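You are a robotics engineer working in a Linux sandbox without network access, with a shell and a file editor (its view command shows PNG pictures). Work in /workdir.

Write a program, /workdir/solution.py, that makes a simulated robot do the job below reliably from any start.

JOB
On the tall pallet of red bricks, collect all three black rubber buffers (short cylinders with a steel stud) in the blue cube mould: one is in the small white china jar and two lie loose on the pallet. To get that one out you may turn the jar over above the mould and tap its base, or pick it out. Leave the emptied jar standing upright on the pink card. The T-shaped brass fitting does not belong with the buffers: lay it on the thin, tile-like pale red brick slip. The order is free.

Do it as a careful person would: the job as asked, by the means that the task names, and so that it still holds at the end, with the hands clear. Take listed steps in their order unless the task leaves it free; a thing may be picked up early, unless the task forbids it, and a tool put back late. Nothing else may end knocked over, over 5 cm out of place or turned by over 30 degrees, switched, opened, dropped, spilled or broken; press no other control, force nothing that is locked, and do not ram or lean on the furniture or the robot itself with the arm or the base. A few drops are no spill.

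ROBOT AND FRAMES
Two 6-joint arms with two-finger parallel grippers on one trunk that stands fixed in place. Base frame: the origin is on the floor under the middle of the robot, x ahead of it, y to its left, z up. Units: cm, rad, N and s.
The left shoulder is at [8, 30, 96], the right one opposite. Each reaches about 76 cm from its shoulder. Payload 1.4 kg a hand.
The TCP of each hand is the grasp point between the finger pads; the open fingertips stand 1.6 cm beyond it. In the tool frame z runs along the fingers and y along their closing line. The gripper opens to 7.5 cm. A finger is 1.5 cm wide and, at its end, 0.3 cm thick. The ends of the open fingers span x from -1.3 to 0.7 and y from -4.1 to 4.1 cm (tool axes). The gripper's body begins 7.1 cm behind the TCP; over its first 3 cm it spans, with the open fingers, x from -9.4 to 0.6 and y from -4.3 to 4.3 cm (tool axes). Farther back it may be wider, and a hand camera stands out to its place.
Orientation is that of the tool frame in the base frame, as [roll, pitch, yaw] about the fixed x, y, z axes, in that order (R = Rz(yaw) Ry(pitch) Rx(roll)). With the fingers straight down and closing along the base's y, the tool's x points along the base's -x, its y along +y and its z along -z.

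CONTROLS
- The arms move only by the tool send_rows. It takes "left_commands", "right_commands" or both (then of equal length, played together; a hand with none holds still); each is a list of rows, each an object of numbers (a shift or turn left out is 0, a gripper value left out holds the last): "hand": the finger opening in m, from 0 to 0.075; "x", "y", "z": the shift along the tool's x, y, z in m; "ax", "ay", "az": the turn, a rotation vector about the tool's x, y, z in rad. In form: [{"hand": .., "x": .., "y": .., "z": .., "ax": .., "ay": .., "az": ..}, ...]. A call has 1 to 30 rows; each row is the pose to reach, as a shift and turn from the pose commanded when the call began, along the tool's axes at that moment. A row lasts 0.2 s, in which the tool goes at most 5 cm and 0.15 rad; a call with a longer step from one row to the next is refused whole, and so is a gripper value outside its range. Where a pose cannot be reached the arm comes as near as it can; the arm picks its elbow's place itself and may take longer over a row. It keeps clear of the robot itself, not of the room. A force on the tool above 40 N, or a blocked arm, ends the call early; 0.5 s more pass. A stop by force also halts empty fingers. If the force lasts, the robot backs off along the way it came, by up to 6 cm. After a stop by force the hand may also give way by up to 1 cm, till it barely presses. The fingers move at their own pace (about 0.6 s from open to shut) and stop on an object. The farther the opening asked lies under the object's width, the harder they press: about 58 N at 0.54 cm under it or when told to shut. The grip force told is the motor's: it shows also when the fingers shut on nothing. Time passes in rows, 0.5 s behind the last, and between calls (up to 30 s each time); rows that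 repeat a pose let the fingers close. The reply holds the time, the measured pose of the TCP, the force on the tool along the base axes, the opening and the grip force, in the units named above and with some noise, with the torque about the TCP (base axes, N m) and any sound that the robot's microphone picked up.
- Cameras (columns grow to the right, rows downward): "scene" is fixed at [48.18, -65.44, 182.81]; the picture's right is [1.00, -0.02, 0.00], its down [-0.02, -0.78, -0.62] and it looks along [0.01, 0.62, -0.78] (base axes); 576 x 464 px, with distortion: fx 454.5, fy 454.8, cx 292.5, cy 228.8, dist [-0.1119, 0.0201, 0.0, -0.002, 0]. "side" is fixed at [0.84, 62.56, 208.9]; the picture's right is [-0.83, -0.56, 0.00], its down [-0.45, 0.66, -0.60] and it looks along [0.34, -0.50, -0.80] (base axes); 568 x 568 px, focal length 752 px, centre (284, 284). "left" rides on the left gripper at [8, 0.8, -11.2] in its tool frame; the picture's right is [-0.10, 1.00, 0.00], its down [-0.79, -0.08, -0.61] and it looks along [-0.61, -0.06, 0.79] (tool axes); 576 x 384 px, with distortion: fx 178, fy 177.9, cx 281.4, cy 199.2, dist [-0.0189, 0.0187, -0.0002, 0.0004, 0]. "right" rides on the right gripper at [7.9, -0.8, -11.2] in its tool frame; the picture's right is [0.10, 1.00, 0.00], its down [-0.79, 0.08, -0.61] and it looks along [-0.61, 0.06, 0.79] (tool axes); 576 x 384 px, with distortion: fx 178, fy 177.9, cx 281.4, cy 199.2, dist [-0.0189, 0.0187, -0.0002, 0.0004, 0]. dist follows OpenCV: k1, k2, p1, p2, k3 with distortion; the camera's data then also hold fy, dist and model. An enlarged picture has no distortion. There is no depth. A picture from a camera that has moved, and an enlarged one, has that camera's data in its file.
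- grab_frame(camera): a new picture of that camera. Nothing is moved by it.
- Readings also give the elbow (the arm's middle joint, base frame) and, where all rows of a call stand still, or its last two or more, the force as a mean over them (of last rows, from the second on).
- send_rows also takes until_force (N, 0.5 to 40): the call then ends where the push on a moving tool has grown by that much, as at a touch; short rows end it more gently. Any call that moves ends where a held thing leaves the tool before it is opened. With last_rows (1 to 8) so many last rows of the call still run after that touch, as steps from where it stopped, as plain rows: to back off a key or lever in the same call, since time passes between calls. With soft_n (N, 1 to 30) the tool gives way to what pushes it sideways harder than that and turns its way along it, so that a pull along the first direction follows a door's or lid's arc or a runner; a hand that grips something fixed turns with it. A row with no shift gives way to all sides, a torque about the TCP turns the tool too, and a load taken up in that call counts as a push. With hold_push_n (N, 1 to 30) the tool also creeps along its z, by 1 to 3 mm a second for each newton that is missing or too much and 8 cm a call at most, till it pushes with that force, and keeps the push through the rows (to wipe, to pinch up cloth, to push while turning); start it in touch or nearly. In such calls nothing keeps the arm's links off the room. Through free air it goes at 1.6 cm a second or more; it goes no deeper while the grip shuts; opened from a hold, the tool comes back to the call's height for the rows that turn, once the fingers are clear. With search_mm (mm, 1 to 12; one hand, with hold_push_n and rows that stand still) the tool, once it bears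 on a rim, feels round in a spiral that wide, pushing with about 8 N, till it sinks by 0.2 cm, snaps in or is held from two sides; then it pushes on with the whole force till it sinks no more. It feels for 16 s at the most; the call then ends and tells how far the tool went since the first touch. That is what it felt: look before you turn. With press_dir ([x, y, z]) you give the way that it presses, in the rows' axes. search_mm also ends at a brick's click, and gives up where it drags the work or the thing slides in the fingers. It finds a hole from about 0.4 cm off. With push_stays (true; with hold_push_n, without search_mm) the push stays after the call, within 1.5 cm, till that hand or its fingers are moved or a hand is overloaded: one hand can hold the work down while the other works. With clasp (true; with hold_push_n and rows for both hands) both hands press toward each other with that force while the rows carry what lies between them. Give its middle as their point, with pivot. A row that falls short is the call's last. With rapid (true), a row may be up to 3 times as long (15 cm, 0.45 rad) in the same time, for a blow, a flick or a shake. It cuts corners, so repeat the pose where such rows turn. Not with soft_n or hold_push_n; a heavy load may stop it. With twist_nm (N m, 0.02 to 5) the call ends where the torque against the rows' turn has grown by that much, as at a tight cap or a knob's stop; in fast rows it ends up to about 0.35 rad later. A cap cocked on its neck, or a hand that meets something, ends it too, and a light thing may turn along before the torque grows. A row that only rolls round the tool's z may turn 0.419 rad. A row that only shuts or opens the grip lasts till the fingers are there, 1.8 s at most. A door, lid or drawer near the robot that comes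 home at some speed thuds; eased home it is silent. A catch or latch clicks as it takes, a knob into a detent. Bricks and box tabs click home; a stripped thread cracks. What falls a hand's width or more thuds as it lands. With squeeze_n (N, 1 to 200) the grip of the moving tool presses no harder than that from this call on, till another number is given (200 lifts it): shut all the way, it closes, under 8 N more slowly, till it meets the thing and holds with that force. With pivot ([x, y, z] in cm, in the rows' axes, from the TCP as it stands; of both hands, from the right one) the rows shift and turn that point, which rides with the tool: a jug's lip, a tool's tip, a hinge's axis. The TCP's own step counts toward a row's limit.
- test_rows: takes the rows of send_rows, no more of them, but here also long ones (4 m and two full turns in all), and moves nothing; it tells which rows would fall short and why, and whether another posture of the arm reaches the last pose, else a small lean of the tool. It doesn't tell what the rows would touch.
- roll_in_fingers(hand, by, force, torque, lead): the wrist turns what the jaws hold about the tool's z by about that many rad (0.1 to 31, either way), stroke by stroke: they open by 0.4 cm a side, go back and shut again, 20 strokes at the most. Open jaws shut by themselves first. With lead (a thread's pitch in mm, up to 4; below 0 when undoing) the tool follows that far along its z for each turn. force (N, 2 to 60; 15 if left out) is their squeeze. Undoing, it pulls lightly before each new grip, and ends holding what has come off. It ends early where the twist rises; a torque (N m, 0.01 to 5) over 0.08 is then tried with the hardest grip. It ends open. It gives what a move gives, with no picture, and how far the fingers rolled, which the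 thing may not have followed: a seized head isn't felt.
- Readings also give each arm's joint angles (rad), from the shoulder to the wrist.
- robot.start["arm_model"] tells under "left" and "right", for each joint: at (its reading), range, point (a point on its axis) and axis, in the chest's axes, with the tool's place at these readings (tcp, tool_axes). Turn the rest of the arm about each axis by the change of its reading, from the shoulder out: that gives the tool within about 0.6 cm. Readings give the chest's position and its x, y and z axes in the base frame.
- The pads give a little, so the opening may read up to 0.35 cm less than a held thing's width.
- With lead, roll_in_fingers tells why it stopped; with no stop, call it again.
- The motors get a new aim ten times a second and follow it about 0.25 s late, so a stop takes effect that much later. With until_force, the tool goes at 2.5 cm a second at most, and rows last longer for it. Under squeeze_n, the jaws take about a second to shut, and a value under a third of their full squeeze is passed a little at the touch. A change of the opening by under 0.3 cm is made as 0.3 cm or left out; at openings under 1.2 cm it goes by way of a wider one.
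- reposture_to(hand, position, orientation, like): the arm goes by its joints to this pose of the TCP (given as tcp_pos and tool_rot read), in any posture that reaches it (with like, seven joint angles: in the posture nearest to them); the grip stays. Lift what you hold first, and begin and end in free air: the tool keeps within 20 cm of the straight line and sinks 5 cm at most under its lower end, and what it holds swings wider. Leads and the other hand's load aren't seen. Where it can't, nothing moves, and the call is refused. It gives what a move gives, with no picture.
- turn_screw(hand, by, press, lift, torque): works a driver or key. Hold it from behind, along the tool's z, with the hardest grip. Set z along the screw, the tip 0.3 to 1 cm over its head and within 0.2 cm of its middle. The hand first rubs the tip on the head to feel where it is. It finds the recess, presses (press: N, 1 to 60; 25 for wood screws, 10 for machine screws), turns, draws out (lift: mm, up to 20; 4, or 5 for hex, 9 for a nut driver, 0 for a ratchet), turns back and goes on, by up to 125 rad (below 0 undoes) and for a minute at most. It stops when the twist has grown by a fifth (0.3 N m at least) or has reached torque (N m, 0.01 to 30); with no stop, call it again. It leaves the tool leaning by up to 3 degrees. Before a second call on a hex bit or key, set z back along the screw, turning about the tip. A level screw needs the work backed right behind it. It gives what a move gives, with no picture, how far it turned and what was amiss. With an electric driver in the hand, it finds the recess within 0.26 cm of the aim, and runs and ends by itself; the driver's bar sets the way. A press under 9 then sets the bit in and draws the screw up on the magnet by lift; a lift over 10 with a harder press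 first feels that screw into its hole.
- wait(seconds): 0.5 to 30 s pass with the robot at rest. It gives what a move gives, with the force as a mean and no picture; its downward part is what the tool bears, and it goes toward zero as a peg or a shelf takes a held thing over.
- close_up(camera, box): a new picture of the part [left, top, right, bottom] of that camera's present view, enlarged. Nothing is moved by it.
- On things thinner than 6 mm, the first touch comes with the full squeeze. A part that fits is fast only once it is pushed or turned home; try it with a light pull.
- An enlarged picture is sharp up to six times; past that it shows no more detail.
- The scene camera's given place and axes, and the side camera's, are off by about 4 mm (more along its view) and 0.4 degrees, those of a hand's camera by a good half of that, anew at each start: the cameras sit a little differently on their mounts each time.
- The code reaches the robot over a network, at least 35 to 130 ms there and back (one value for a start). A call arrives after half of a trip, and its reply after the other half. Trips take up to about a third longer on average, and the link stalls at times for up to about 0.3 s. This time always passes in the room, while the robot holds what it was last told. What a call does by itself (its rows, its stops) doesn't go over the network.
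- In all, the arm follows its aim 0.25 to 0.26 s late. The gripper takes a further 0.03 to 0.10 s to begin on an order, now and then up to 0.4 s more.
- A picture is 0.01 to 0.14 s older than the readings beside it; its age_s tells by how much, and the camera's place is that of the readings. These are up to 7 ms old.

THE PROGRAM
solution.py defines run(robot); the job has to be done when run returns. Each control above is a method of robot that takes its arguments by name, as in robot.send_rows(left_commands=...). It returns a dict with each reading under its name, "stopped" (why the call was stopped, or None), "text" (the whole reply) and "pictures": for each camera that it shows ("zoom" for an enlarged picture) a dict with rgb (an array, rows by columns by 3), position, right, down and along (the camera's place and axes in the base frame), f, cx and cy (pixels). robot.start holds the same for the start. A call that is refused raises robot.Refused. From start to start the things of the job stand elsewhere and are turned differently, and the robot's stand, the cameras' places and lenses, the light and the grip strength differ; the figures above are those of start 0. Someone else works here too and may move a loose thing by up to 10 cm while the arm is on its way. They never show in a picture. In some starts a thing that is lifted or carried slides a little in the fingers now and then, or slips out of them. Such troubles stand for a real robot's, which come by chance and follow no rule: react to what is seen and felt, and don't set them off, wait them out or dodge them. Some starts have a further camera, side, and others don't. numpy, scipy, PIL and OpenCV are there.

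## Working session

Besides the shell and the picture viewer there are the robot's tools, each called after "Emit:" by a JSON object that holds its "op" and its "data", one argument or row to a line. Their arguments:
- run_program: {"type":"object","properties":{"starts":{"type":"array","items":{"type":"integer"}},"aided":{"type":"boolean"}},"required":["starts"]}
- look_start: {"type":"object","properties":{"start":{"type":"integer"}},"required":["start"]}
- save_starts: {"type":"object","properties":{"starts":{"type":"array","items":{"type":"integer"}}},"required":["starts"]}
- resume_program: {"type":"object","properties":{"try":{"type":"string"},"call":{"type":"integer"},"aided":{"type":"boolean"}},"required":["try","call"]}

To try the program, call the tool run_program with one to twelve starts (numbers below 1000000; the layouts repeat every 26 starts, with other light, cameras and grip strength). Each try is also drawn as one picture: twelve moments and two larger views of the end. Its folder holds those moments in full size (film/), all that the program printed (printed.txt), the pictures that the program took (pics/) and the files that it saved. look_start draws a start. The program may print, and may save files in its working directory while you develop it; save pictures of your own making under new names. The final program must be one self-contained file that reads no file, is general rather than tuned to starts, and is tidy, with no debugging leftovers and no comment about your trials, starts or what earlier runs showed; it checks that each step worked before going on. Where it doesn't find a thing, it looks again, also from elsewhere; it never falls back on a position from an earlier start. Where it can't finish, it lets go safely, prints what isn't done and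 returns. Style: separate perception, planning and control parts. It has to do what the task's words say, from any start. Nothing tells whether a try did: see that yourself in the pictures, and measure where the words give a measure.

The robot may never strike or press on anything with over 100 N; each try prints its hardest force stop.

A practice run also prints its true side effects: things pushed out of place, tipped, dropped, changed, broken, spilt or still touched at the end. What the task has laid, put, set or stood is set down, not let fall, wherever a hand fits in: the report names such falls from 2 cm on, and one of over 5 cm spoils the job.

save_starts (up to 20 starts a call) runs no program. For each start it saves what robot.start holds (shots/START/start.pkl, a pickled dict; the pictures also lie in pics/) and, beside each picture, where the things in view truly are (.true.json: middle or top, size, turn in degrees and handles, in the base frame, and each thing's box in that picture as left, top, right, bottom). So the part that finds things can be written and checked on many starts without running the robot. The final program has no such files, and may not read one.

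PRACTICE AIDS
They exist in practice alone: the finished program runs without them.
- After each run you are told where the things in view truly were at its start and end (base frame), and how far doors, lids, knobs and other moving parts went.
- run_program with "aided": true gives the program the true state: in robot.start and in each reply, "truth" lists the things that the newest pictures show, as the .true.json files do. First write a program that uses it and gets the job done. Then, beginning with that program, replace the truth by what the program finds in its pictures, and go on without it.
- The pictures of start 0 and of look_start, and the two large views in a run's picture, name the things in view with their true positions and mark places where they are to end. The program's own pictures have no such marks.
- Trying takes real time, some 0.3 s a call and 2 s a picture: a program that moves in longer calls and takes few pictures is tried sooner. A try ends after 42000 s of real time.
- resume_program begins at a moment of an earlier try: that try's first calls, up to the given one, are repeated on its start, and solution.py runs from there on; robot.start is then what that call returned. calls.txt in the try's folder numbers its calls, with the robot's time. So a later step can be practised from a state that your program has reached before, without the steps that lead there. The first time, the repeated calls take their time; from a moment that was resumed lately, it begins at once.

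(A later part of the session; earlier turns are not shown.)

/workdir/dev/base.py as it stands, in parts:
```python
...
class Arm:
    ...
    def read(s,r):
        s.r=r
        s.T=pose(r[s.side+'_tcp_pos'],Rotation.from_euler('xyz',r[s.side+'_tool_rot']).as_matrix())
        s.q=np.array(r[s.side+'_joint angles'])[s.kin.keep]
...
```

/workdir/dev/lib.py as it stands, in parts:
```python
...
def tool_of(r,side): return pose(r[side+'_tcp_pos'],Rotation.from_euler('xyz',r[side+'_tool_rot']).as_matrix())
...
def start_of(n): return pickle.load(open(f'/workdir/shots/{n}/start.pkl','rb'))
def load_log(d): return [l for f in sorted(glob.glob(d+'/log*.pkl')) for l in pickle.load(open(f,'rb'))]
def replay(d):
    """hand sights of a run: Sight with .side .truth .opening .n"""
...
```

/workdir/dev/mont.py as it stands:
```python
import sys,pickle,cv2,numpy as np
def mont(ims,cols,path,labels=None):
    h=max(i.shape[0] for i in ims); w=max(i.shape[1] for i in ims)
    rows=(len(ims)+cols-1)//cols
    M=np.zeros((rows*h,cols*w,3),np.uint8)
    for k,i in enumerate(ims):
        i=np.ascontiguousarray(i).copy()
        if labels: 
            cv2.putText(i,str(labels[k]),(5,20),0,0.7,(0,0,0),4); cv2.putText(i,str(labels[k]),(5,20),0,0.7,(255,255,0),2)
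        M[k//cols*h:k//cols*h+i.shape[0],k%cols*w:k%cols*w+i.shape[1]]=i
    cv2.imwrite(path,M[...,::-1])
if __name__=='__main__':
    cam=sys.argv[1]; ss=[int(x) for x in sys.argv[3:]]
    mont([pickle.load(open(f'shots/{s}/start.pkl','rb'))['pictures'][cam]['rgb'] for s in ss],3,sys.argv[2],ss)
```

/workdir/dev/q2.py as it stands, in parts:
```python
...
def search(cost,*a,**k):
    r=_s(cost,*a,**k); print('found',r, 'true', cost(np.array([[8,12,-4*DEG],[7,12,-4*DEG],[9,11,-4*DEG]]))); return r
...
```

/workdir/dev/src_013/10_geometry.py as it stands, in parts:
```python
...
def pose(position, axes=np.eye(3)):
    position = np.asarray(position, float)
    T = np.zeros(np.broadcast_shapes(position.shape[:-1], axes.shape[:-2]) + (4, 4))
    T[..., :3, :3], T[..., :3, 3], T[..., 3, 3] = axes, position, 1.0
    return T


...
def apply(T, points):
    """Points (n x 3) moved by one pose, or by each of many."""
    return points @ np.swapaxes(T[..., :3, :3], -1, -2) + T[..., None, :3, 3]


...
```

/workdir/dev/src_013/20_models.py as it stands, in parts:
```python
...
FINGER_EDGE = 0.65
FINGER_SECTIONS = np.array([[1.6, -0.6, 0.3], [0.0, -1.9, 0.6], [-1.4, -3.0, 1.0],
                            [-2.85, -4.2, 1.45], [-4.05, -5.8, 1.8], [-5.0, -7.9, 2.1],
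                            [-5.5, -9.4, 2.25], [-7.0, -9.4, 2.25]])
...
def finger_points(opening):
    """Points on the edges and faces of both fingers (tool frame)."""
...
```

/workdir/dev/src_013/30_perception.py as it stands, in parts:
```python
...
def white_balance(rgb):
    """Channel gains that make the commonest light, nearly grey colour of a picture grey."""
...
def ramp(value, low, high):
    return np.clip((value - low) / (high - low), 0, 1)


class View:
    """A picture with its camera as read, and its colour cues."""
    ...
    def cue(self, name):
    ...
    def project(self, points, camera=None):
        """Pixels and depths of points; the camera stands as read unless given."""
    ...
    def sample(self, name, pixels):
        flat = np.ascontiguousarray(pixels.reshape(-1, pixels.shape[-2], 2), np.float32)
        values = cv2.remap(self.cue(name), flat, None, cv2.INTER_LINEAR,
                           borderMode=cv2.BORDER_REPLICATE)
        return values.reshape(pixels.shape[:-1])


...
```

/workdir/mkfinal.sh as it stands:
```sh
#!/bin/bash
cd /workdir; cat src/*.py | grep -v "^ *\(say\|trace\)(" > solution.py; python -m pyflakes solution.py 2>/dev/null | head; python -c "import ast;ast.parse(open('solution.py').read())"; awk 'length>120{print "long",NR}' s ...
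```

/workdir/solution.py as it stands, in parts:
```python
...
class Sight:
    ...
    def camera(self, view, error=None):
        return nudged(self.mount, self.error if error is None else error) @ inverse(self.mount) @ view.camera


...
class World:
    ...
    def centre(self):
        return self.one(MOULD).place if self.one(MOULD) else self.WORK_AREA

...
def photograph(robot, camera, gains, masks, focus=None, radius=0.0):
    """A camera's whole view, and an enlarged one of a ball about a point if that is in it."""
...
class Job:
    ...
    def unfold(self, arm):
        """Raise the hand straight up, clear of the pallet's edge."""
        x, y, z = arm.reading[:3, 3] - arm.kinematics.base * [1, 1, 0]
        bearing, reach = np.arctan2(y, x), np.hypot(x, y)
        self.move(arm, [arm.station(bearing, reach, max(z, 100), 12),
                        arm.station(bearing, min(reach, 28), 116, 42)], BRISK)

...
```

```bash
cd /workdir && cat dev/lib.py | head -80; ls shots | wc -l; cat > dev/f1.py <<'EOF'
exec(open('/workdir/dev/lib.py').read())
import pickle
ims=[]
for st in (0,3,8,13,17,22,27,33):
    s=pickle.load(open(f'/workdir/shots/{st}/start.pkl','rb'))
    for side in ('left','right'):
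        v=View(s['pictures'][side],np.ones(3))
        T=pose(s[f'{side}_tcp_pos'],Rotation.from_euler('xyz',s[f'{side}_tool_rot']).as_matrix())
        c=v.project(T[None,:3,3])[0][0].astype(int); x0,y0=c[0]-130,c[1]-30; K=2
        im=cv2.resize(v.rgb[y0:y0+110,x0:x0+260],None,fx=K,fy=K,interpolation=cv2.INTER_CUBIC)
        ims.append(im[::-1,::-1,::-1])
cv2.imwrite('/workdir/v/a.png',np.vstack([np.hstack(ims[i:i+4]) for i in range(0,len(ims),4)]))
EOF
python dev/f1.py
```

```text
import sys,glob,pickle,json,time; sys.path.insert(0,'/workdir/dev')
for _f in sorted(glob.glob('/workdir/src/*.py')): exec(compile(open(_f).read(),_f,'exec'))
from mont import mont
np.set_printoptions(precision=2,suppress=True,linewidth=200)
KIND={'rubber buffer':BUFFER,'empty cube mould':MOULD,'cube mould':MOULD,'sugar bowl':JAR,'index card':CARD,'brass tee':TEE,'brick slip':SLIP}
def true_things(tr):
    out=[]
    for t in tr:
        sh=KIND.get(t['name'])
        if t['name']=='facing brick' and t['centre'][2]>106: sh=THICK_BRICK
        if sh is None: continue
        T=flat_pose(t['centre'][0],t['centre'][1],t['foot_top_z'][0],t['yaw']*DEG)
        if sh is TEE: T=T@pose([0,-0.65,0])
        out.append(Thing(sh,T))
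    return out
def draw(sight,view,things,S=1.0,col=(255,0,0),im=None):
    if im is None:
        im=view.rgb.copy(); m=np.isfinite(view.screen); im[m]=im[m]*0.7+np.array([0,60,0])
        im=cv2.resize(im,None,fx=S,fy=S)
    cam=sight.camera(view)
    for t in things:
        for pts,n,cue in outline_samples(cam,t):
            px,d=view.project(apply(t.pose,pts),cam)
            for p in px:
                if abs(p).max()<1e4: cv2.circle(im,(int((p[0]+.5)*S),int((p[1]+.5)*S)),1,col,-1)
    return im
def tool_of(r,side): return pose(r[side+'_tcp_pos'],Rotation.from_euler('xyz',r[side+'_tool_rot']).as_matrix())
def load_sights(path,start):
    L=pickle.load(open(path,'rb')); st=pickle.load(open(f'/workdir/shots/{start}/start.pkl','rb'))
    out=[]
    for l in L[1:]:
        side=l[1]; g=white_balance(st['pictures'][side]['rgb'])
        pic=list(l[2]['pictures'].values())[0]
        if len(l)==4:
            T=tool_of(l[3],side); masks=[apply(T,b) for b in hand_blocks(l[3][side+'_gripper_width'])]
            s=Sight([View(pic,g,masks)],T); s.tag=l[0]; s.side=side; s.truth=l[2]['truth']; s.q=np.array(l[3][side+'_joint angles']); out.append(s)
        else: s.views.append(View(pic,g,masks))
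    return out
def start_truth(n):
    th={}
    for f in glob.glob(f'/workdir/shots/{n}/pics/000_*.true.json'):
        for t in json.load(open(f))['things']: th[(t['name'],tuple(t['centre']))]=t
    return list(th.values())
def start_of(n): return pickle.load(open(f'/workdir/shots/{n}/start.pkl','rb'))
def load_log(d): return [l for f in sorted(glob.glob(d+'/log*.pkl')) for l in pickle.load(open(f,'rb'))]
def replay(d):
    """hand sights of a run: Sight with .side .truth .opening .n"""
    L=load_log(d); st=L[0][2]; last=st; out=[]
    G={s:white_balance(p['rgb']) for s,p in st['pictures'].items()}
    for i,(n,k,r) in enumerate(L):
        if 'left_tcp_pos' in r: last=r
        if n=='grab_frame' and k['camera'] in ('left','right'):
            side=k['camera']; T=tool_of(last,side); w=last[side+'_gripper_width']; masks=[apply(T,b) for b in hand_blocks(w)]
            s=Sight([View(r['pictures'][side],G[side],masks)],T); s.side=side; s.truth=r.get('truth'); s.opening=w; s.n=i; out.append(s)
        elif n=='close_up' and k['camera'] in ('left','right'):
            s.views.append(View(r['pictures']['zoom'],G[side],masks))
    return out
SHAPES={s.name+('' if s.usual is None else str(TOPPLED[s.usual].index(s)+1)):s for s in globals().copy().values() if isinstance(s,Shape)}
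def states(d):
    """n -> (world, sight, spread, focus, camera name, truth) before each observe"""
    L=load_log('/workdir/runs/'+d); st=L[0][2]; out={}; pics=[]; truth=None; last=st
    G={s:white_balance(p['rgb']) for s,p in st['pictures'].items()}
    for n,k,r in L:
        if 'left_tcp_pos' in r: last=r
        if n=='grab_frame': cam=k['camera']; pics=[r['pictures'][cam]]; truth=r.get('truth')
        elif n=='close_up': pics.append(r['pictures']['zoom'])
        elif n=='state':
            def make(r=r,pics=pics,cam=cam,truth=truth,last=last):
                W=World(); focus=None
                for name,T,sp,f in r['things']:
                    W.things.append(Thing(SHAPES[name],T,spread=sp))
                    if f: focus=W.things[-1]
                if r['stack'] is not None: W.stack=Thing(STACK,r['stack'])
                views=[View(p,G[cam]) for p in pics]
                for v,s in zip(views,r['screens']):
                    s=cv2.imdecode(s,0).astype(np.float32); s[s>=250]=np.inf; v.screen=s
                s=Sight(views,r['mount'],r['error']); s.cam=cam; s.truth=truth; s.last=last
                return W,s,r['spread'],focus
            out[r['n']]=make
    return out
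40
```

View /workdir/v/a.png

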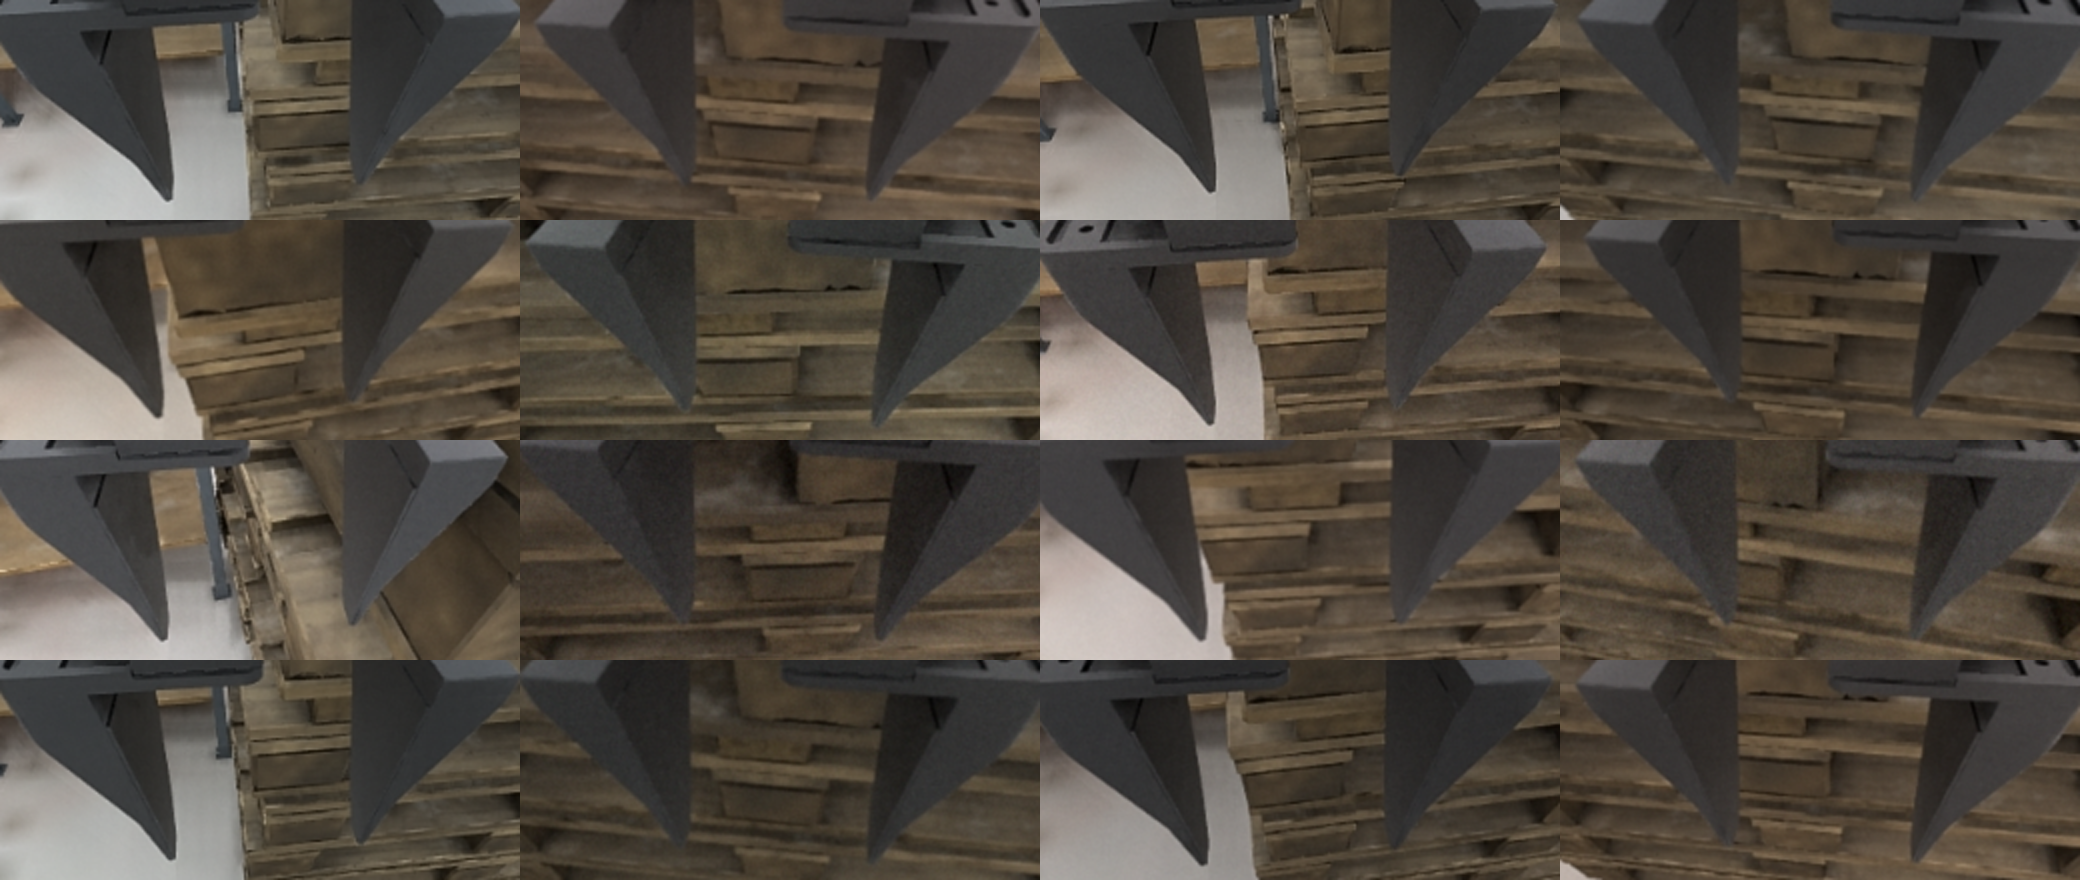

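```bash
cd /workdir && cat > dev/f2.py <<'EOF'
exec(open('/workdir/dev/lib.py').read())
from scipy.optimize import minimize
D=[]
for st in range(40):
    s=start_of(st)
    for side in ('left','right'):
        p=s['pictures'][side]; v=View(p,white_balance(p['rgb']))
        v.cues['finger']=v.cue('grey')*ramp(-v.light,-5.1,-4.6)
        D.append((st,side,v,tool_of(s,side),s[side+'_gripper_width']))
ims=[]
for st,side,v,T,w in D[::5]:
    c=v.project(T[None,:3,3])[0][0].astype(int); x0,y0=c[0]-130,c[1]-30
    ims.append((v.cues['finger'][y0:y0+110,x0:x0+260][::-1,::-1]*255).astype(np.uint8))
cv2.imwrite('/workdir/v/a.png',cv2.resize(np.vstack([np.hstack(ims[i:i+4]) for i in range(0,len(ims),4)]),None,fx=1.5,fy=1.5))
for st,side,v,T,w in D[::5]:
    pts=np.array([[[-1,w/2,-2],[-1,-w/2,-2],[0.6,w/2+.8,-4],[0.6,-w/2-.8,-4],[0,0,0],[0,2,0]]])
    px=v.project(apply(T,pts))[0]
    print(st,side,w,[ (round(float(v.redness[int(y),int(x)]),2),round(float(v.yellowness[int(y),int(x)]),2),round(float(v.light[int(y),int(x)]),1)) for x,y in px[0]])
EOF
python dev/f2.py
```

```text
0 left 7.49 [(0.01, 0.02, 4.0), (0.01, -0.01, 4.1), (-0.02, -0.03, 4.2), (-0.02, -0.04, 4.2), (0.1, 0.2, 4.4), (0.0, 0.0, 5.2)]
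2 right 7.5 [(0.02, 0.01, 4.0), (0.04, 0.03, 3.8), (-0.01, -0.03, 4.1), (-0.02, -0.04, 4.2), (0.09, 0.18, 3.8), (0.1, 0.21, 3.7)]
5 left 7.5 [(0.04, 0.05, 3.8), (0.04, 0.01, 3.8), (0.0, -0.07, 4.1), (0.01, -0.08, 4.0), (0.11, 0.11, 3.9), (0.15, 0.25, 3.9)]
7 right 7.5 [(0.01, 0.02, 3.9), (0.04, 0.04, 3.8), (-0.02, -0.05, 4.1), (-0.03, -0.02, 4.2), (0.1, 0.16, 4.2), (0.1, 0.19, 4.2)]
10 left 7.5 [(0.03, 0.01, 3.8), (0.02, -0.0, 3.8), (-0.03, -0.05, 4.1), (-0.01, -0.05, 3.9), (0.12, 0.17, 3.7), (0.11, 0.2, 3.9)]
12 right 7.51 [(0.04, 0.0, 3.9), (0.03, 0.01, 3.9), (-0.01, -0.02, 4.1), (-0.01, -0.02, 4.2), (0.13, 0.22, 3.7), (0.12, 0.21, 4.1)]
15 left 7.49 [(0.01, 0.02, 3.8), (0.01, 0.01, 4.0), (-0.02, -0.02, 4.0), (-0.02, -0.03, 4.0), (0.1, 0.19, 4.1), (-0.0, 0.01, 5.0)]
17 right 7.5 [(0.03, -0.0, 3.9), (0.04, 0.11, 3.6), (-0.01, -0.04, 4.1), (-0.03, -0.03, 4.1), (0.17, 0.22, 3.7), (0.1, 0.21, 4.0)]
20 left 7.49 [(0.02, -0.02, 4.2), (0.02, 0.05, 4.1), (-0.02, -0.04, 4.5), (-0.05, -0.02, 4.4), (0.07, 0.14, 4.9), (0.0, 0.01, 5.2)]
22 right 7.5 [(0.04, -0.0, 4.1), (0.04, 0.06, 3.8), (-0.0, -0.03, 4.2), (0.01, -0.05, 4.3), (0.09, 0.19, 4.2), (0.12, 0.22, 4.0)]
25 left 7.51 [(0.01, 0.02, 4.1), (-0.0, 0.01, 4.1), (-0.02, -0.04, 4.3), (-0.02, -0.03, 4.2), (0.1, 0.18, 4.1), (0.07, 0.16, 4.1)]
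27 right 7.49 [(0.01, 0.01, 3.9), (0.02, 0.04, 3.6), (-0.02, -0.03, 4.0), (-0.01, -0.02, 4.1), (0.13, 0.21, 3.9), (0.13, 0.25, 3.7)]
30 left 7.5 [(0.04, 0.02, 4.0), (0.0, 0.01, 4.1), (-0.01, -0.03, 4.1), (-0.01, -0.02, 4.2), (0.12, 0.25, 4.0), (0.1, 0.23, 4.3)]
32 right 7.49 [(0.02, 0.01, 3.9), (0.05, 0.08, 3.5), (-0.01, -0.02, 4.0), (-0.01, -0.03, 4.1), (0.15, 0.26, 3.8), (0.12, 0.2, 4.1)]
35 left 7.51 [(0.02, 0.04, 3.9), (0.01, 0.01, 4.0), (-0.02, -0.02, 4.2), (-0.02, -0.03, 4.1), (0.12, 0.21, 4.0), (0.01, -0.0, 5.0)]
37 right 7.49 [(-0.0, 0.0, 3.9), (0.04, 0.05, 3.7), (-0.01, -0.04, 4.1), (-0.03, -0.03, 4.1), (0.13, 0.19, 4.1), (0.1, 0.18, 4.3)]
```

View /workdir/v/a.png

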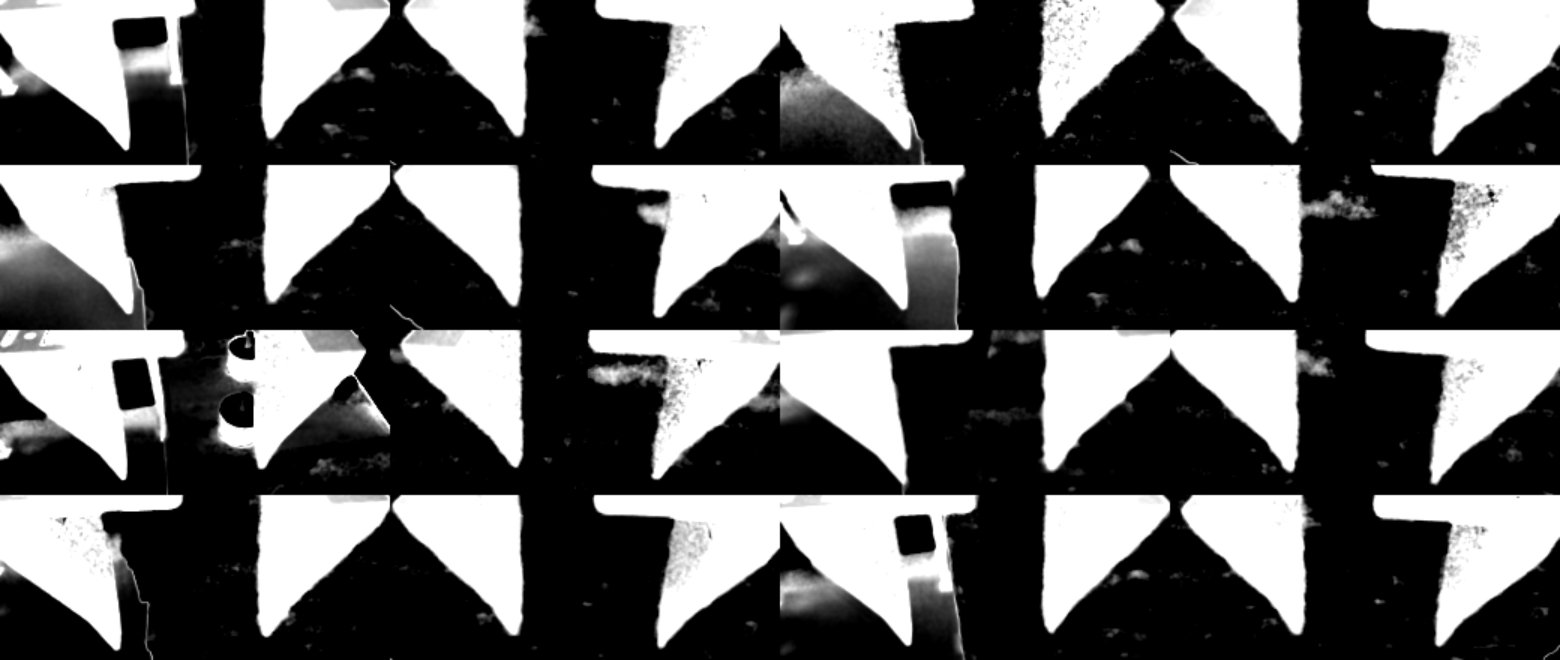

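```bash
cd /workdir && cat > dev/f3.py <<'EOF'
exec(open('/workdir/dev/lib.py').read())
from scipy.optimize import minimize
def prep(v): v.cues['finger']=v.cue('grey')*ramp(-v.light,-5.0,-4.5); return v
D=[]
for st in range(40):
    s=start_of(st)
    for side in ('left','right'):
        p=s['pictures'][side]; D.append((st,side,prep(View(p,white_balance(p['rgb']))),tool_of(s,side),s[side+'_gripper_width']))
Z=np.array([1.6,1.0,0.4,-0.2,-0.8,-1.4,-2,-2.6,-3.2,-3.8,-4.4])
E,TH=(np.interp(-Z,-FINGER_SECTIONS[:,0],FINGER_SECTIONS[:,k]) for k in (1,2)); IN=0*Z
def outline(w):
    pts=np.r_[np.c_[E,w/2+IN,Z],np.c_[0*Z+FINGER_EDGE,w/2+TH,Z]]; out=np.repeat([[0,-1,0],[0,1,0]],len(Z),0)
    return np.r_[pts,pts*[1,-1,1]],np.r_[out,-out]
def contrast(v,T,pts,out,sh,gaps=(0.06,0.15,0.3)):
    return sum(s*v.sample('finger',v.project(apply(T,pts+s*g*out-sh[:,None]))[0]) for g in gaps for s in (1,-1))/len(gaps)
def fit(v,T,w):
    pts,out=outline(w)
    return search(lambda sh: contrast(v,T,pts,out,sh).mean(1),[-1.2]*3,[1.2]*3,rounds=25)
for it in range(4):
    F=[fit(*d[2:]) for d in D]; S=np.array([f[0] for f in F]); C=np.array([f[1] for f in F])
    print('mean',S.mean(0),'L',S[::2].mean(0),'R',S[1::2].mean(0),'std',S.std(0),'cost',C.mean(),C.max())
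    if it==0: S=S-S.mean(0)
    ds=np.arange(-.6,.61,.02); acc=0
    for d,sh in zip(D,S-S.mean(0)):
        pts,out=outline(d[4]); acc=acc+np.array([contrast(d[2],d[3],pts+out*x,out,sh[None])[0] for x in ds])
    acc=acc[:,:2*len(Z)]+acc[:,2*len(Z):]; best=ds[acc.argmin(0)]
    IN=IN-best[:len(Z)]; TH=TH+best[len(Z):]; print(' IN',IN,'\n TH',TH,'\n',acc.min(0)/160)
R=np.array([[0,1,0],[-.79,0,-.61],[-.61,0,.79]]); print('std right/down/along',(S@R.T).std(0), 'max',np.abs(S@R.T).max(0))
for run in sorted(glob.glob('/workdir/runs/017_*')):
    L=load_log(run); st=L[0][2]; SS=replay(run)
    for side in ('left','right'):
        p=st['pictures'][side]; a=fit(prep(View(p,white_balance(p['rgb']))),tool_of(st,side),st[side+'_gripper_width'])
        print(run[-3:],side,a[0]@R.T,'%.2f'%a[1],end=' | ')
        for s in [s for s in SS if s.side==side and s.opening>7.3][:2]:
            b=fit(prep(s.views[0]),s.mount,s.opening); print((b[0]-a[0])@R.T,'%.2f'%b[1],end=' ')
        print()
EOF
python dev/f3.py
```

```text
mean [-0.11  0.15  0.41] L [-0.07  0.14  0.41] R [-0.15  0.16  0.41] std [0.21 0.14 0.28] cost -0.5825908578932285 -0.516528844833374
 IN [-0.   -0.02 -0.04  0.02  0.18  0.24  0.14  0.18  0.18  0.44 -0.12] 
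 TH [0.48 0.47 0.59 0.52 0.63 0.82 1.09 1.47 1.71 1.97 2.25] 
 [-0.59 -0.58 -0.55 -0.5  -0.47 -0.44 -0.49 -0.5  -0.27 -0.27 -0.   -0.13 -0.54 -0.56 -0.55 -0.54 -0.54 -0.53 -0.52 -0.52 -0.53 -0.53]
mean [-0.03  0.13  0.15] L [0.   0.11 0.15] R [-0.05  0.16  0.15] std [0.21 0.14 0.26] cost -0.6196127481758594 -0.5377365946769714
 IN [ 0.02 -0.02 -0.02  0.1   0.18  0.24  0.12  0.16  0.2   0.44 -0.08] 
 TH [0.48 0.47 0.59 0.68 0.79 0.94 1.21 1.45 1.71 1.99 2.23] 
 [-0.59 -0.57 -0.55 -0.5  -0.47 -0.44 -0.5  -0.52 -0.27 -0.27 -0.   -0.13 -0.54 -0.56 -0.55 -0.55 -0.54 -0.53 -0.52 -0.54 -0.55 -0.53]
mean [0.04 0.14 0.09] L [0.08 0.13 0.08] R [0.   0.14 0.09] std [0.21 0.14 0.26] cost -0.6605247929692268 -0.5789151787757874
 IN [ 0.02 -0.02 -0.02 -0.    0.18  0.22  0.14  0.2   0.16  0.44 -0.1 ] 
 TH [0.48 0.49 0.59 0.52 0.63 0.96 1.21 1.47 1.73 1.99 2.23] 
 [-0.59 -0.57 -0.55 -0.5  -0.47 -0.44 -0.49 -0.52 -0.26 -0.27 -0.   -0.13 -0.54 -0.56 -0.55 -0.55 -0.54 -0.53 -0.52 -0.54 -0.55 -0.54]
mean [0.   0.14 0.17] L [0.03 0.12 0.18] R [-0.03  0.15  0.15] std [0.21 0.14 0.26] cost -0.6386600278317929 -0.5710248351097107
 IN [-0.   -0.02 -0.04  0.12  0.18  0.24  0.14  0.18  0.22  0.44 -0.08] 
 TH [0.48 0.47 0.59 0.7  0.81 0.94 1.21 1.47 1.71 1.99 2.25] 
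 [-0.59 -0.58 -0.55 -0.5  -0.47 -0.44 -0.5  -0.52 -0.27 -0.27 -0.   -0.13 -0.54 -0.56 -0.55 -0.55 -0.54 -0.53 -0.53 -0.54 -0.55 -0.54]
std right/down/along [0.14 0.16 0.3 ] max [0.46 0.43 0.94]
100 left [0.18 0.04 0.73] -0.70 | [ 0.14 -0.21  0.08] -0.48 [ 0.03 -0.26  0.16] -0.46 
100 right [0.29 0.07 0.04] -0.66 | [-0.07 -0.29  0.2 ] -0.41 [-0.1  -0.11 -0.35] -0.45 
102 left [ 0.14  0.05 -0.22] -0.67 | [ 0.04 -0.36  0.68] -0.44 [ 0.06 -0.38  0.69] -0.38 
102 right [ 0.17 -0.24  0.14] -0.66 | [ 0.01 -0.15 -0.12] -0.42 [ 0.   -0.08 -0.24] -0.42 
103 left [ 0.2  -0.32  0.04] -0.68 | [-0.04 -0.3   0.41] -0.49 [-0.05 -0.37  0.57] -0.49 
103 right [ 0.09 -0.29  0.31] -0.65 | [ 0.02 -0.27  0.26] -0.46 [-0.02  0.17 -1.01] -0.46 
104 left [-0.23 -0.09  0.1 ] -0.64 | [-0.02 -0.2   0.16] -0.50 [-0.05 -0.09 -0.16] -0.46 
104 right [ 0.12 -0.02 -0.32] -0.67 | [-0.02 -0.03 -0.54] -0.44 [-0.03  0.06 -0.8 ] -0.42 
105 left [ 0.07 -0.03 -0.  ] -0.65 | [-0.06 -0.15  0.05] -0.48 [-0.07 -0.03 -0.25] -0.48 
105 right [ 0.1   0.04 -0.18] -0.68 | [-0.06 -0.17  0.01] -0.50 [-0.02 -0.15  0.01] -0.52 
107 left [ 0.2  -0.21  0.12] -0.56 | [ 0.02 -0.36  0.34] -0.39 [ 0.05 -0.39  0.52] -0.43 
107 right [ 0.31 -0.37  0.99] -0.66 | [-0.06 -0.1  -0.15] -0.47 [ 0.   -0.14  0.13] -0.43 
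108 left [-0.13 -0.1  -0.39] -0.65 | [-0.05 -0.34  0.61] -0.51 [-0.02 -0.37  0.61] -0.45 
108 right [-0.04 -0.07  0.1 ] -0.67 | [ 0.03 -0.14 -0.03] -0.53 [ 0.   -0.21  0.21] -0.54 
111 left [ 0.5  -0.02 -0.32] -0.61 | [-0.07 -0.31  0.27] -0.52 [-0.15 -0.29  0.22] -0.42 
111 right [ 0.18 -0.33 -0.37] -0.67 | [-0.03 -0.34  0.39] -0.47 [-0.01 -0.06 -0.51] -0.45 
```

```bash
cd /workdir && ./mkfinal.sh >/dev/null && cat >> solution.py <<'EOF'


def run(robot):
    import pickle
    job = Job(robot); out = []
    def shots():
        for arm in job.arms:
            vs = photograph(robot, arm.side, arm.gains, [], arm.reading[:3, 3], 5.5)
            out.append((arm.side, arm.reading, arm.opening, arm.gains, [dict(position=v.camera[:3,3], right=v.camera[:3,0], down=v.camera[:3,1], along=v.camera[:3,2], f=v.focal[0], fy=v.focal[1], cx=v.centre[0]+.5, cy=v.centre[1]+.5, dist=v.lens, rgb=v.rgb) for v in vs]))
    shots()
    for arm in job.arms:
        job.unfold(arm)
    shots()
    pickle.dump(out, open('fing.pkl', 'wb'))
EOF
```

```text
(no output)
```

Emit:
{"op": "run_program", "data": {
  "starts": [100,107,111,102,108,103,20,22],
  "aided": true
}}

```text
start 100: the program ran to its end; ended at 6 s after 10 calls; force stops 0; side effects: none; picture: runs/019_start100/film.png
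truly, at the start (base frame, cm): rubber buffer middle [51.5, -4.5, 97.7], turned 86.0 degrees; empty cube mould middle [52.1, 10.5, 99.9], turned 86.0 degrees; rubber buffer middle [49.9, 35.7, 96.9], turned -167.0 degrees; rubber buffer middle [59.1, 34.5, 96.9], turned -91.0 degrees; sugar bowl middle [51.5, -4.5, 97.7], turned 86.0 degrees; index card middle [48.5, -18.4, 94.6], turned -88.0 degrees; brass tee middle [56.4, 22.0, 95.5], turned 129.0 degrees; brick slip middle [72.0, 2.4, 106.6], turned 148.0 degrees; facing brick middle [68.5, -34.7, 100.1], turned 176.0 degrees; facing brick middle [69.3, -28.2, 100.1], turned 175.0 degrees; facing brick middle [68.2, -41.3, 100.1], turned 175.0 degrees; facing brick middle [69.5, -21.5, 100.0], turned 176.0 degrees; facing brick middle [67.6, -47.9, 100.1], turned 176.0 degrees; facing brick middle [69.9, -15.0, 100.1], turned 175.0 degrees
truly, at the end (base frame, cm): rubber buffer middle [51.5, -4.5, 97.7], turned 86.0 degrees; empty cube mould middle [52.1, 10.5, 99.9], turned 86.0 degrees; rubber buffer middle [49.9, 35.7, 96.9], turned -167.0 degrees; rubber buffer middle [59.1, 34.5, 96.9], turned -91.0 degrees; sugar bowl middle [51.5, -4.5, 97.7], turned 86.0 degrees; index card middle [48.5, -18.4, 94.6], turned -88.0 degrees; brass tee middle [56.4, 22.0, 95.5], turned 129.0 degrees; brick slip middle [72.0, 2.4, 106.6], turned 148.0 degrees; facing brick middle [68.5, -34.7, 100.1], turned 176.0 degrees; facing brick middle [69.3, -28.2, 100.1], turned 175.0 degrees; facing brick middle [68.2, -41.3, 100.1], turned 175.0 degrees; facing brick middle [69.5, -21.5, 100.0], turned 176.0 degrees; facing brick middle [70.3, -14.5, 108.5], turned 177.0 degrees; facing brick middle [67.6, -47.9, 100.1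], turned 176.0 degrees

start 107: the program ran to its end; ended at 6 s after 10 calls; force stops 0; side effects: none; picture: runs/019_start107/film.png
truly, at the start (base frame, cm): rubber buffer middle [51.0, -16.0, 97.7], turned 89.0 degrees; empty cube mould middle [50.8, -1.0, 99.9], turned 89.0 degrees; rubber buffer middle [50.6, 21.0, 96.9], turned 89.0 degrees; rubber buffer middle [58.7, 18.4, 96.9], turned 89.0 degrees; sugar bowl middle [51.0, -16.0, 97.7], turned 89.0 degrees; index card middle [50.8, -29.0, 94.6], turned 89.0 degrees; brass tee middle [50.8, 12.0, 95.5], turned 89.0 degrees; brick slip middle [71.2, -7.8, 106.6], turned 151.0 degrees; facing brick middle [70.0, -31.9, 100.0], turned 179.0 degrees; facing brick middle [70.1, -25.4, 100.1], turned 179.0 degrees; facing brick middle [70.2, -38.5, 100.1], turned 179.0 degrees; facing brick middle [70.4, -18.7, 100.1], turned 179.0 degrees; facing brick middle [69.7, -45.1, 100.1], turned 179.0 degrees; facing brick middle [70.4, -24.8, 108.5], turned -179.0 degrees
truly, at the end (base frame, cm): rubber buffer middle [51.0, -16.0, 97.7], turned 89.0 degrees; empty cube mould middle [50.8, -1.0, 99.9], turned 89.0 degrees; rubber buffer middle [50.6, 21.0, 96.9], turned 89.0 degrees; rubber buffer middle [58.7, 18.4, 96.9], turned 89.0 degrees; sugar bowl middle [51.0, -16.0, 97.7], turned 89.0 degrees; index card middle [50.8, -29.0, 94.6], turned 89.0 degrees; brass tee middle [50.8, 12.0, 95.5], turned 89.0 degrees; brick slip middle [71.2, -7.8, 106.6], turned 151.0 degrees; facing brick middle [70.4, -24.8, 108.5], turned -179.0 degrees; facing brick middle [70.0, -31.9, 100.0], turned 179.0 degrees; facing brick middle [70.1, -25.4, 100.1], turned 179.0 degrees; facing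 brick middle [70.2, -38.5, 100.1], turned 179.0 degrees; facing brick middle [70.4, -18.7, 100.1], turned 179.0 degrees; facing brick middle [69.7, -45.1, 100.1], turned 179.0 degrees

start 111: the program ran to its end; ended at 6 s after 10 calls; force stops 0; side effects: none; picture: runs/019_start111/film.png
truly, at the start (base frame, cm): rubber buffer middle [52.8, -9.5, 97.7], turned 90.0 degrees; empty cube mould middle [52.4, 5.5, 99.9], turned 90.0 degrees; rubber buffer middle [52.0, 27.5, 96.9], turned 90.0 degrees; rubber buffer middle [60.1, 25.0, 96.9], turned 90.0 degrees; sugar bowl middle [52.8, -9.5, 97.7], turned 90.0 degrees; index card middle [52.7, -22.5, 94.6], turned 90.0 degrees; brass tee middle [52.3, 18.5, 95.5], turned 90.0 degrees; brick slip middle [72.8, -1.1, 106.6], turned 151.0 degrees; facing brick middle [71.9, -25.2, 100.0], turned 180.0 degrees; facing brick middle [72.2, -31.8, 100.1], turned 179.0 degrees; facing brick middle [71.8, -38.4, 100.1], turned 180.0 degrees; facing brick middle [71.9, -18.6, 100.1], turned 179.0 degrees
truly, at the end (base frame, cm): rubber buffer middle [52.8, -9.5, 97.7], turned 90.0 degrees; empty cube mould middle [52.4, 5.5, 99.9], turned 90.0 degrees; rubber buffer middle [52.0, 27.5, 96.9], turned 90.0 degrees; rubber buffer middle [60.1, 25.0, 96.9], turned 90.0 degrees; sugar bowl middle [52.8, -9.5, 97.7], turned 90.0 degrees; index card middle [52.7, -22.5, 94.6], turned 90.0 degrees; brass tee middle [52.3, 18.5, 95.5], turned 90.0 degrees; brick slip middle [72.8, -1.1, 106.6], turned 151.0 degrees; facing brick middle [72.2, -18.1, 108.5], turned -179.0 degrees; facing brick middle [72.2, -31.8, 100.1], turned 179.0 degrees; facing brick middle [71.9, -25.2, 100.0],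 turned 180.0 degrees; facing brick middle [71.8, -38.4, 100.1], turned 180.0 degrees

start 102: the program ran to its end; ended at 6 s after 10 calls; force stops 0; side effects: none; picture: runs/019_start102/film.png
truly, at the start (base frame, cm): rubber buffer middle [66.3, -9.6, 97.7], turned 130.0 degrees; empty cube mould middle [56.2, 1.5, 99.9], turned 130.0 degrees; rubber buffer middle [41.6, 18.0, 96.9], turned 130.0 degrees; rubber buffer middle [49.4, 21.3, 96.9], turned 130.0 degrees; sugar bowl middle [66.3, -9.6, 97.7], turned 130.0 degrees; index card middle [74.7, -19.5, 94.6], turned 130.0 degrees; brass tee middle [47.7, 11.3, 95.5], turned 130.0 degrees; brick slip middle [76.1, 9.8, 106.6], turned -168.0 degrees; facing brick middle [65.7, 21.4, 100.0], turned -140.0 degrees; facing brick middle [69.7, 16.1, 100.0], turned -140.0 degrees
truly, at the end (base frame, cm): rubber buffer middle [66.3, -9.6, 97.7], turned 130.0 degrees; empty cube mould middle [56.2, 1.5, 99.9], turned 130.0 degrees; rubber buffer middle [41.6, 18.0, 96.9], turned 130.0 degrees; rubber buffer middle [49.4, 21.3, 96.9], turned 130.0 degrees; sugar bowl middle [66.3, -9.6, 97.7], turned 130.0 degrees; index card middle [74.7, -19.5, 94.6], turned 130.0 degrees; brass tee middle [47.7, 11.3, 95.5], turned 130.0 degrees; brick slip middle [76.1, 9.8, 106.6], turned -168.0 degrees; facing brick middle [65.7, 21.4, 100.0], turned -140.0 degrees

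start 108: the program ran to its end; ended at 6 s after 10 calls; force stops 0; side effects: none; picture: runs/019_start108/film.png
truly, at the start (base frame, cm): rubber buffer middle [52.0, -6.8, 97.7], turned 84.0 degrees; empty cube mould middle [51.1, 5.3, 99.9], turned -99.0 degrees; rubber buffer middle [54.2, 32.7, 96.9], turned -156.0 degrees; rubber buffer middle [62.2, 32.6, 96.9], turned 162.0 degrees; sugar bowl middle [52.0, -6.8, 97.7], turned 84.0 degrees; index card middle [49.4, -23.7, 94.6], turned -101.0 degrees; brass tee middle [50.9, 18.9, 95.5], turned 99.0 degrees; brick slip middle [72.8, -0.5, 106.6], turned 146.0 degrees; facing brick middle [68.1, -37.4, 100.1], turned 174.0 degrees; facing brick middle [69.1, -30.9, 100.1], turned 174.0 degrees; facing brick middle [69.5, -24.3, 100.0], turned 174.0 degrees; facing brick middle [67.6, -44.1, 100.1], turned 174.0 degrees; facing brick middle [70.1, -17.8, 100.1], turned 174.0 degrees; facing brick middle [66.8, -50.6, 100.1], turned 174.0 degrees
truly, at the end (base frame, cm): rubber buffer middle [52.0, -6.8, 97.7], turned 84.0 degrees; empty cube mould middle [51.1, 5.3, 99.9], turned -99.0 degrees; rubber buffer middle [54.2, 32.7, 96.9], turned -156.0 degrees; rubber buffer middle [62.2, 32.6, 96.9], turned 162.0 degrees; sugar bowl middle [52.0, -6.8, 97.7], turned 84.0 degrees; index card middle [49.4, -23.7, 94.6], turned -101.0 degrees; brass tee middle [50.9, 18.9, 95.5], turned 99.0 degrees; brick slip middle [72.8, -0.5, 106.6], turned 146.0 degrees; facing brick middle [68.1, -37.4, 100.1], turned 174.0 degrees; facing brick middle [69.1, -30.9, 100.1], turned 174.0 degrees; facing brick middle [69.5, -24.3, 100.0], turned 174.0 degrees; facing brick middle [70.5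, -17.3, 108.5], turned 176.0 degrees; facing brick middle [67.6, -44.1, 100.1], turned 174.0 degrees; facing brick middle [70.1, -17.8, 100.1], turned 174.0 degrees; facing brick middle [66.8, -50.6, 100.1], turned 174.0 degrees

start 103: the program ran to its end; ended at 6 s after 10 calls; force stops 0; side effects: none; picture: runs/019_start103/film.png
truly, at the start (base frame, cm): rubber buffer middle [51.2, -1.4, 97.7], turned 87.0 degrees; empty cube mould middle [51.4, 12.3, 99.9], turned 91.0 degrees; rubber buffer middle [54.0, 37.8, 96.9], turned 170.0 degrees; rubber buffer middle [69.6, 36.0, 96.9], turned 179.0 degrees; sugar bowl middle [51.2, -1.4, 97.7], turned 87.0 degrees; index card middle [50.6, -23.7, 94.6], turned -83.0 degrees; brass tee middle [52.3, 26.9, 95.5], turned -117.0 degrees; brick slip middle [71.6, 5.8, 106.6], turned 148.0 degrees; facing brick middle [68.6, -31.3, 100.1], turned 176.0 degrees; facing brick middle [68.5, -38.0, 100.1], turned 176.0 degrees; facing brick middle [69.3, -24.8, 100.1], turned 176.0 degrees; facing brick middle [68.0, -44.5, 100.1], turned 176.0 degrees; facing brick middle [69.4, -18.1, 100.0], turned 176.0 degrees; facing brick middle [72.1, 21.4, 100.0], turned 177.0 degrees; facing brick middle [67.7, -51.1, 100.1], turned 177.0 degrees; facing brick middle [69.8, -11.6, 100.1], turned 176.0 degrees
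truly, at the end (base frame, cm): rubber buffer middle [51.2, -1.4, 97.7], turned 87.0 degrees; empty cube mould middle [51.4, 12.3, 99.9], turned 91.0 degrees; rubber buffer middle [54.0, 37.8, 96.9], turned 170.0 degrees; rubber buffer middle [69.6, 36.0, 96.9], turned 179.0 degrees; sugar bowl middle [51.2, -1.4, 97.7], turned 87.0 degrees; index card middle [50.6, -23.7, 94.6], turned -83.0 degrees; brass tee middle [52.3, 26.9, 95.5], turned -117.0 degrees; brick slip middle [71.6, 5.8, 106.6], turned 148.0 degrees; facing brick middle [68.6, -31.3, 100.1], turned 176.0 degrees; facing brick middle [68.5, -38.0, 100.1], turned 176.0 degrees; facing brick middle [69.3, -24.8, 100.1], turned 176.0 degrees; facing brick middle [68.0, -44.5, 100.1], turned 176.0 degrees; facing brick middle [69.4, -18.1, 100.0], turned 176.0 degrees; facing brick middle [70.1, -11.1, 108.5], turned 178.0 degrees

start 20: the program ran to its end; ended at 6 s after 10 calls; force stops 0; side effects: none; picture: runs/019_start20/film.png
truly, at the start (base frame, cm): rubber buffer middle [42.4, -10.1, 97.7], turned 91.0 degrees; empty cube mould middle [41.6, 4.9, 99.9], turned 91.0 degrees; rubber buffer middle [38.3, 25.2, 96.9], turned -131.0 degrees; rubber buffer middle [47.1, 22.8, 96.9], turned 180.0 degrees; sugar bowl middle [42.4, -10.1, 97.7], turned 91.0 degrees; index card middle [41.2, -26.4, 94.6], turned 80.0 degrees; brass tee middle [42.9, 14.8, 95.5], turned 41.0 degrees; brick slip middle [62.2, -1.2, 106.6], turned 153.0 degrees; facing brick middle [61.5, 14.4, 100.0], turned -179.0 degrees; facing brick middle [61.3, 7.7, 100.0], turned -179.0 degrees; facing brick middle [62.6, -45.1, 100.1], turned -179.0 degrees; facing brick middle [62.2, -38.4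, 100.1], turned -179.0 degrees; facing brick middle [62.7, -51.6, 100.1], turned -179.0 degrees; facing brick middle [62.4, -31.9, 100.1], turned -179.0 degrees; facing brick middle [62.9, -58.3, 100.1], turned -179.0 degrees; facing brick middle [61.8, 1.2, 100.1], turned -179.0 degrees
truly, at the end (base frame, cm): rubber buffer middle [42.4, -10.1, 97.7], turned 91.0 degrees; empty cube mould middle [41.6, 4.9, 99.9], turned 91.0 degrees; rubber buffer middle [38.3, 25.2, 96.9], turned -131.0 degrees; rubber buffer middle [47.1, 22.8, 96.9], turned 180.0 degrees; sugar bowl middle [42.4, -10.1, 97.7], turned 91.0 degrees; index card middle [41.2, -26.4, 94.6], turned 80.0 degrees; brass tee middle [42.9, 14.8, 95.5], turned 41.0 degrees; brick slip middle [62.2, -1.2, 106.6], turned 153.0 degrees; facing brick middle [61.5, 14.4, 100.0], turned -179.0 degrees; facing brick middle [61.3, 7.7, 100.0], turned -179.0 degrees; facing brick middle [62.6, -45.1, 100.1], turned -179.0 degrees; facing brick middle [62.2, -38.4, 100.1], turned -179.0 degrees; facing brick middle [62.7, -51.6, 100.1], turned -179.0 degrees; facing brick middle [62.4, -31.9, 100.1], turned -179.0 degrees; facing brick middle [62.9, -58.3, 100.1], turned -179.0 degrees

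start 22: the program ran to its end; ended at 6 s after 10 calls; force stops 0; side effects: none; picture: runs/019_start22/film.png
truly, at the start (base frame, cm): rubber buffer middle [51.5, -4.5, 97.7], turned 86.0 degrees; empty cube mould middle [52.1, 10.5, 99.9], turned 86.0 degrees; rubber buffer middle [49.9, 35.7, 96.9], turned -167.0 degrees; rubber buffer middle [59.1, 34.5, 96.9], turned -91.0 degrees; sugar bowl middle [51.5, -4.5, 97.7], turned 86.0 degrees; index card middle [48.5, -18.4, 94.6], turned -88.0 degrees; brass tee middle [56.4, 22.0, 95.5], turned 129.0 degrees; brick slip middle [72.0, 2.4, 106.6], turned 148.0 degrees; facing brick middle [68.5, -34.7, 100.1], turned 176.0 degrees; facing brick middle [69.3, -28.2, 100.1], turned 175.0 degrees; facing brick middle [68.2, -41.3, 100.1], turned 175.0 degrees; facing brick middle [69.5, -21.5, 100.0], turned 176.0 degrees; facing brick middle [67.6, -47.9, 100.1], turned 176.0 degrees; facing brick middle [69.9, -15.0, 100.1], turned 175.0 degrees
truly, at the end (base frame, cm): rubber buffer middle [51.5, -4.5, 97.7], turned 86.0 degrees; empty cube mould middle [52.1, 10.5, 99.9], turned 86.0 degrees; rubber buffer middle [49.9, 35.7, 96.9], turned -167.0 degrees; rubber buffer middle [59.1, 34.5, 96.9], turned -91.0 degrees; sugar bowl middle [51.5, -4.5, 97.7], turned 86.0 degrees; index card middle [48.5, -18.4, 94.6], turned -88.0 degrees; brass tee middle [56.4, 22.0, 95.5], turned 129.0 degrees; brick slip middle [72.0, 2.4, 106.6], turned 148.0 degrees; facing brick middle [68.5, -34.7, 100.1], turned 176.0 degrees; facing brick middle [69.3, -28.2, 100.1], turned 175.0 degrees; facing brick middle [68.2, -41.3, 100.1], turned 175.0 degrees; facing brick middle [69.5, -21.5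, 100.0], turned 176.0 degrees; facing brick middle [70.3, -14.5, 108.5], turned 177.0 degrees; facing brick middle [67.6, -47.9, 100.1], turned 176.0 degrees
```

```bash
cd /workdir && ./mkfinal.sh >/dev/null; cat > dev/f4.py <<'EOF'
exec(open('/workdir/dev/lib.py').read())
D=[]
for run in sorted(glob.glob('/workdir/runs/019_*')):
    for side,T,w,g,ps in pickle.load(open(run+'/fing.pkl','rb')):
        D.append((run[-3:],side,View(ps[-1],g),T,w))
if __name__=='__main__' and len(sys.argv)>1:
    ims=[]
    for r,side,v,T,w in D[:4]+D[12:14]:
        im=v.rgb.copy()
        for p in v.project(apply(T,finger_points(w)))[0]: cv2.circle(im,(int(p[0]+.5),int(p[1]+.5)),1,(0,255,0),-1)
        ims.append(cv2.resize(im[::-1,::-1,::-1],(560,560))); print(im.shape,v.focal)
    cv2.imwrite('/workdir/v/a.png',np.vstack([np.hstack(ims[i:i+3]) for i in range(0,len(ims),3)]))
EOF
python dev/f4.py 1
```

```text
(384, 576, 3) [478.8 478.8]
(384, 576, 3) [478.8 478.8]
(384, 576, 3) [482.2 482.2]
(384, 576, 3) [475.4 475.4]
(384, 576, 3) [478.8 478.8]
(384, 576, 3) [475.4 475.4]
```

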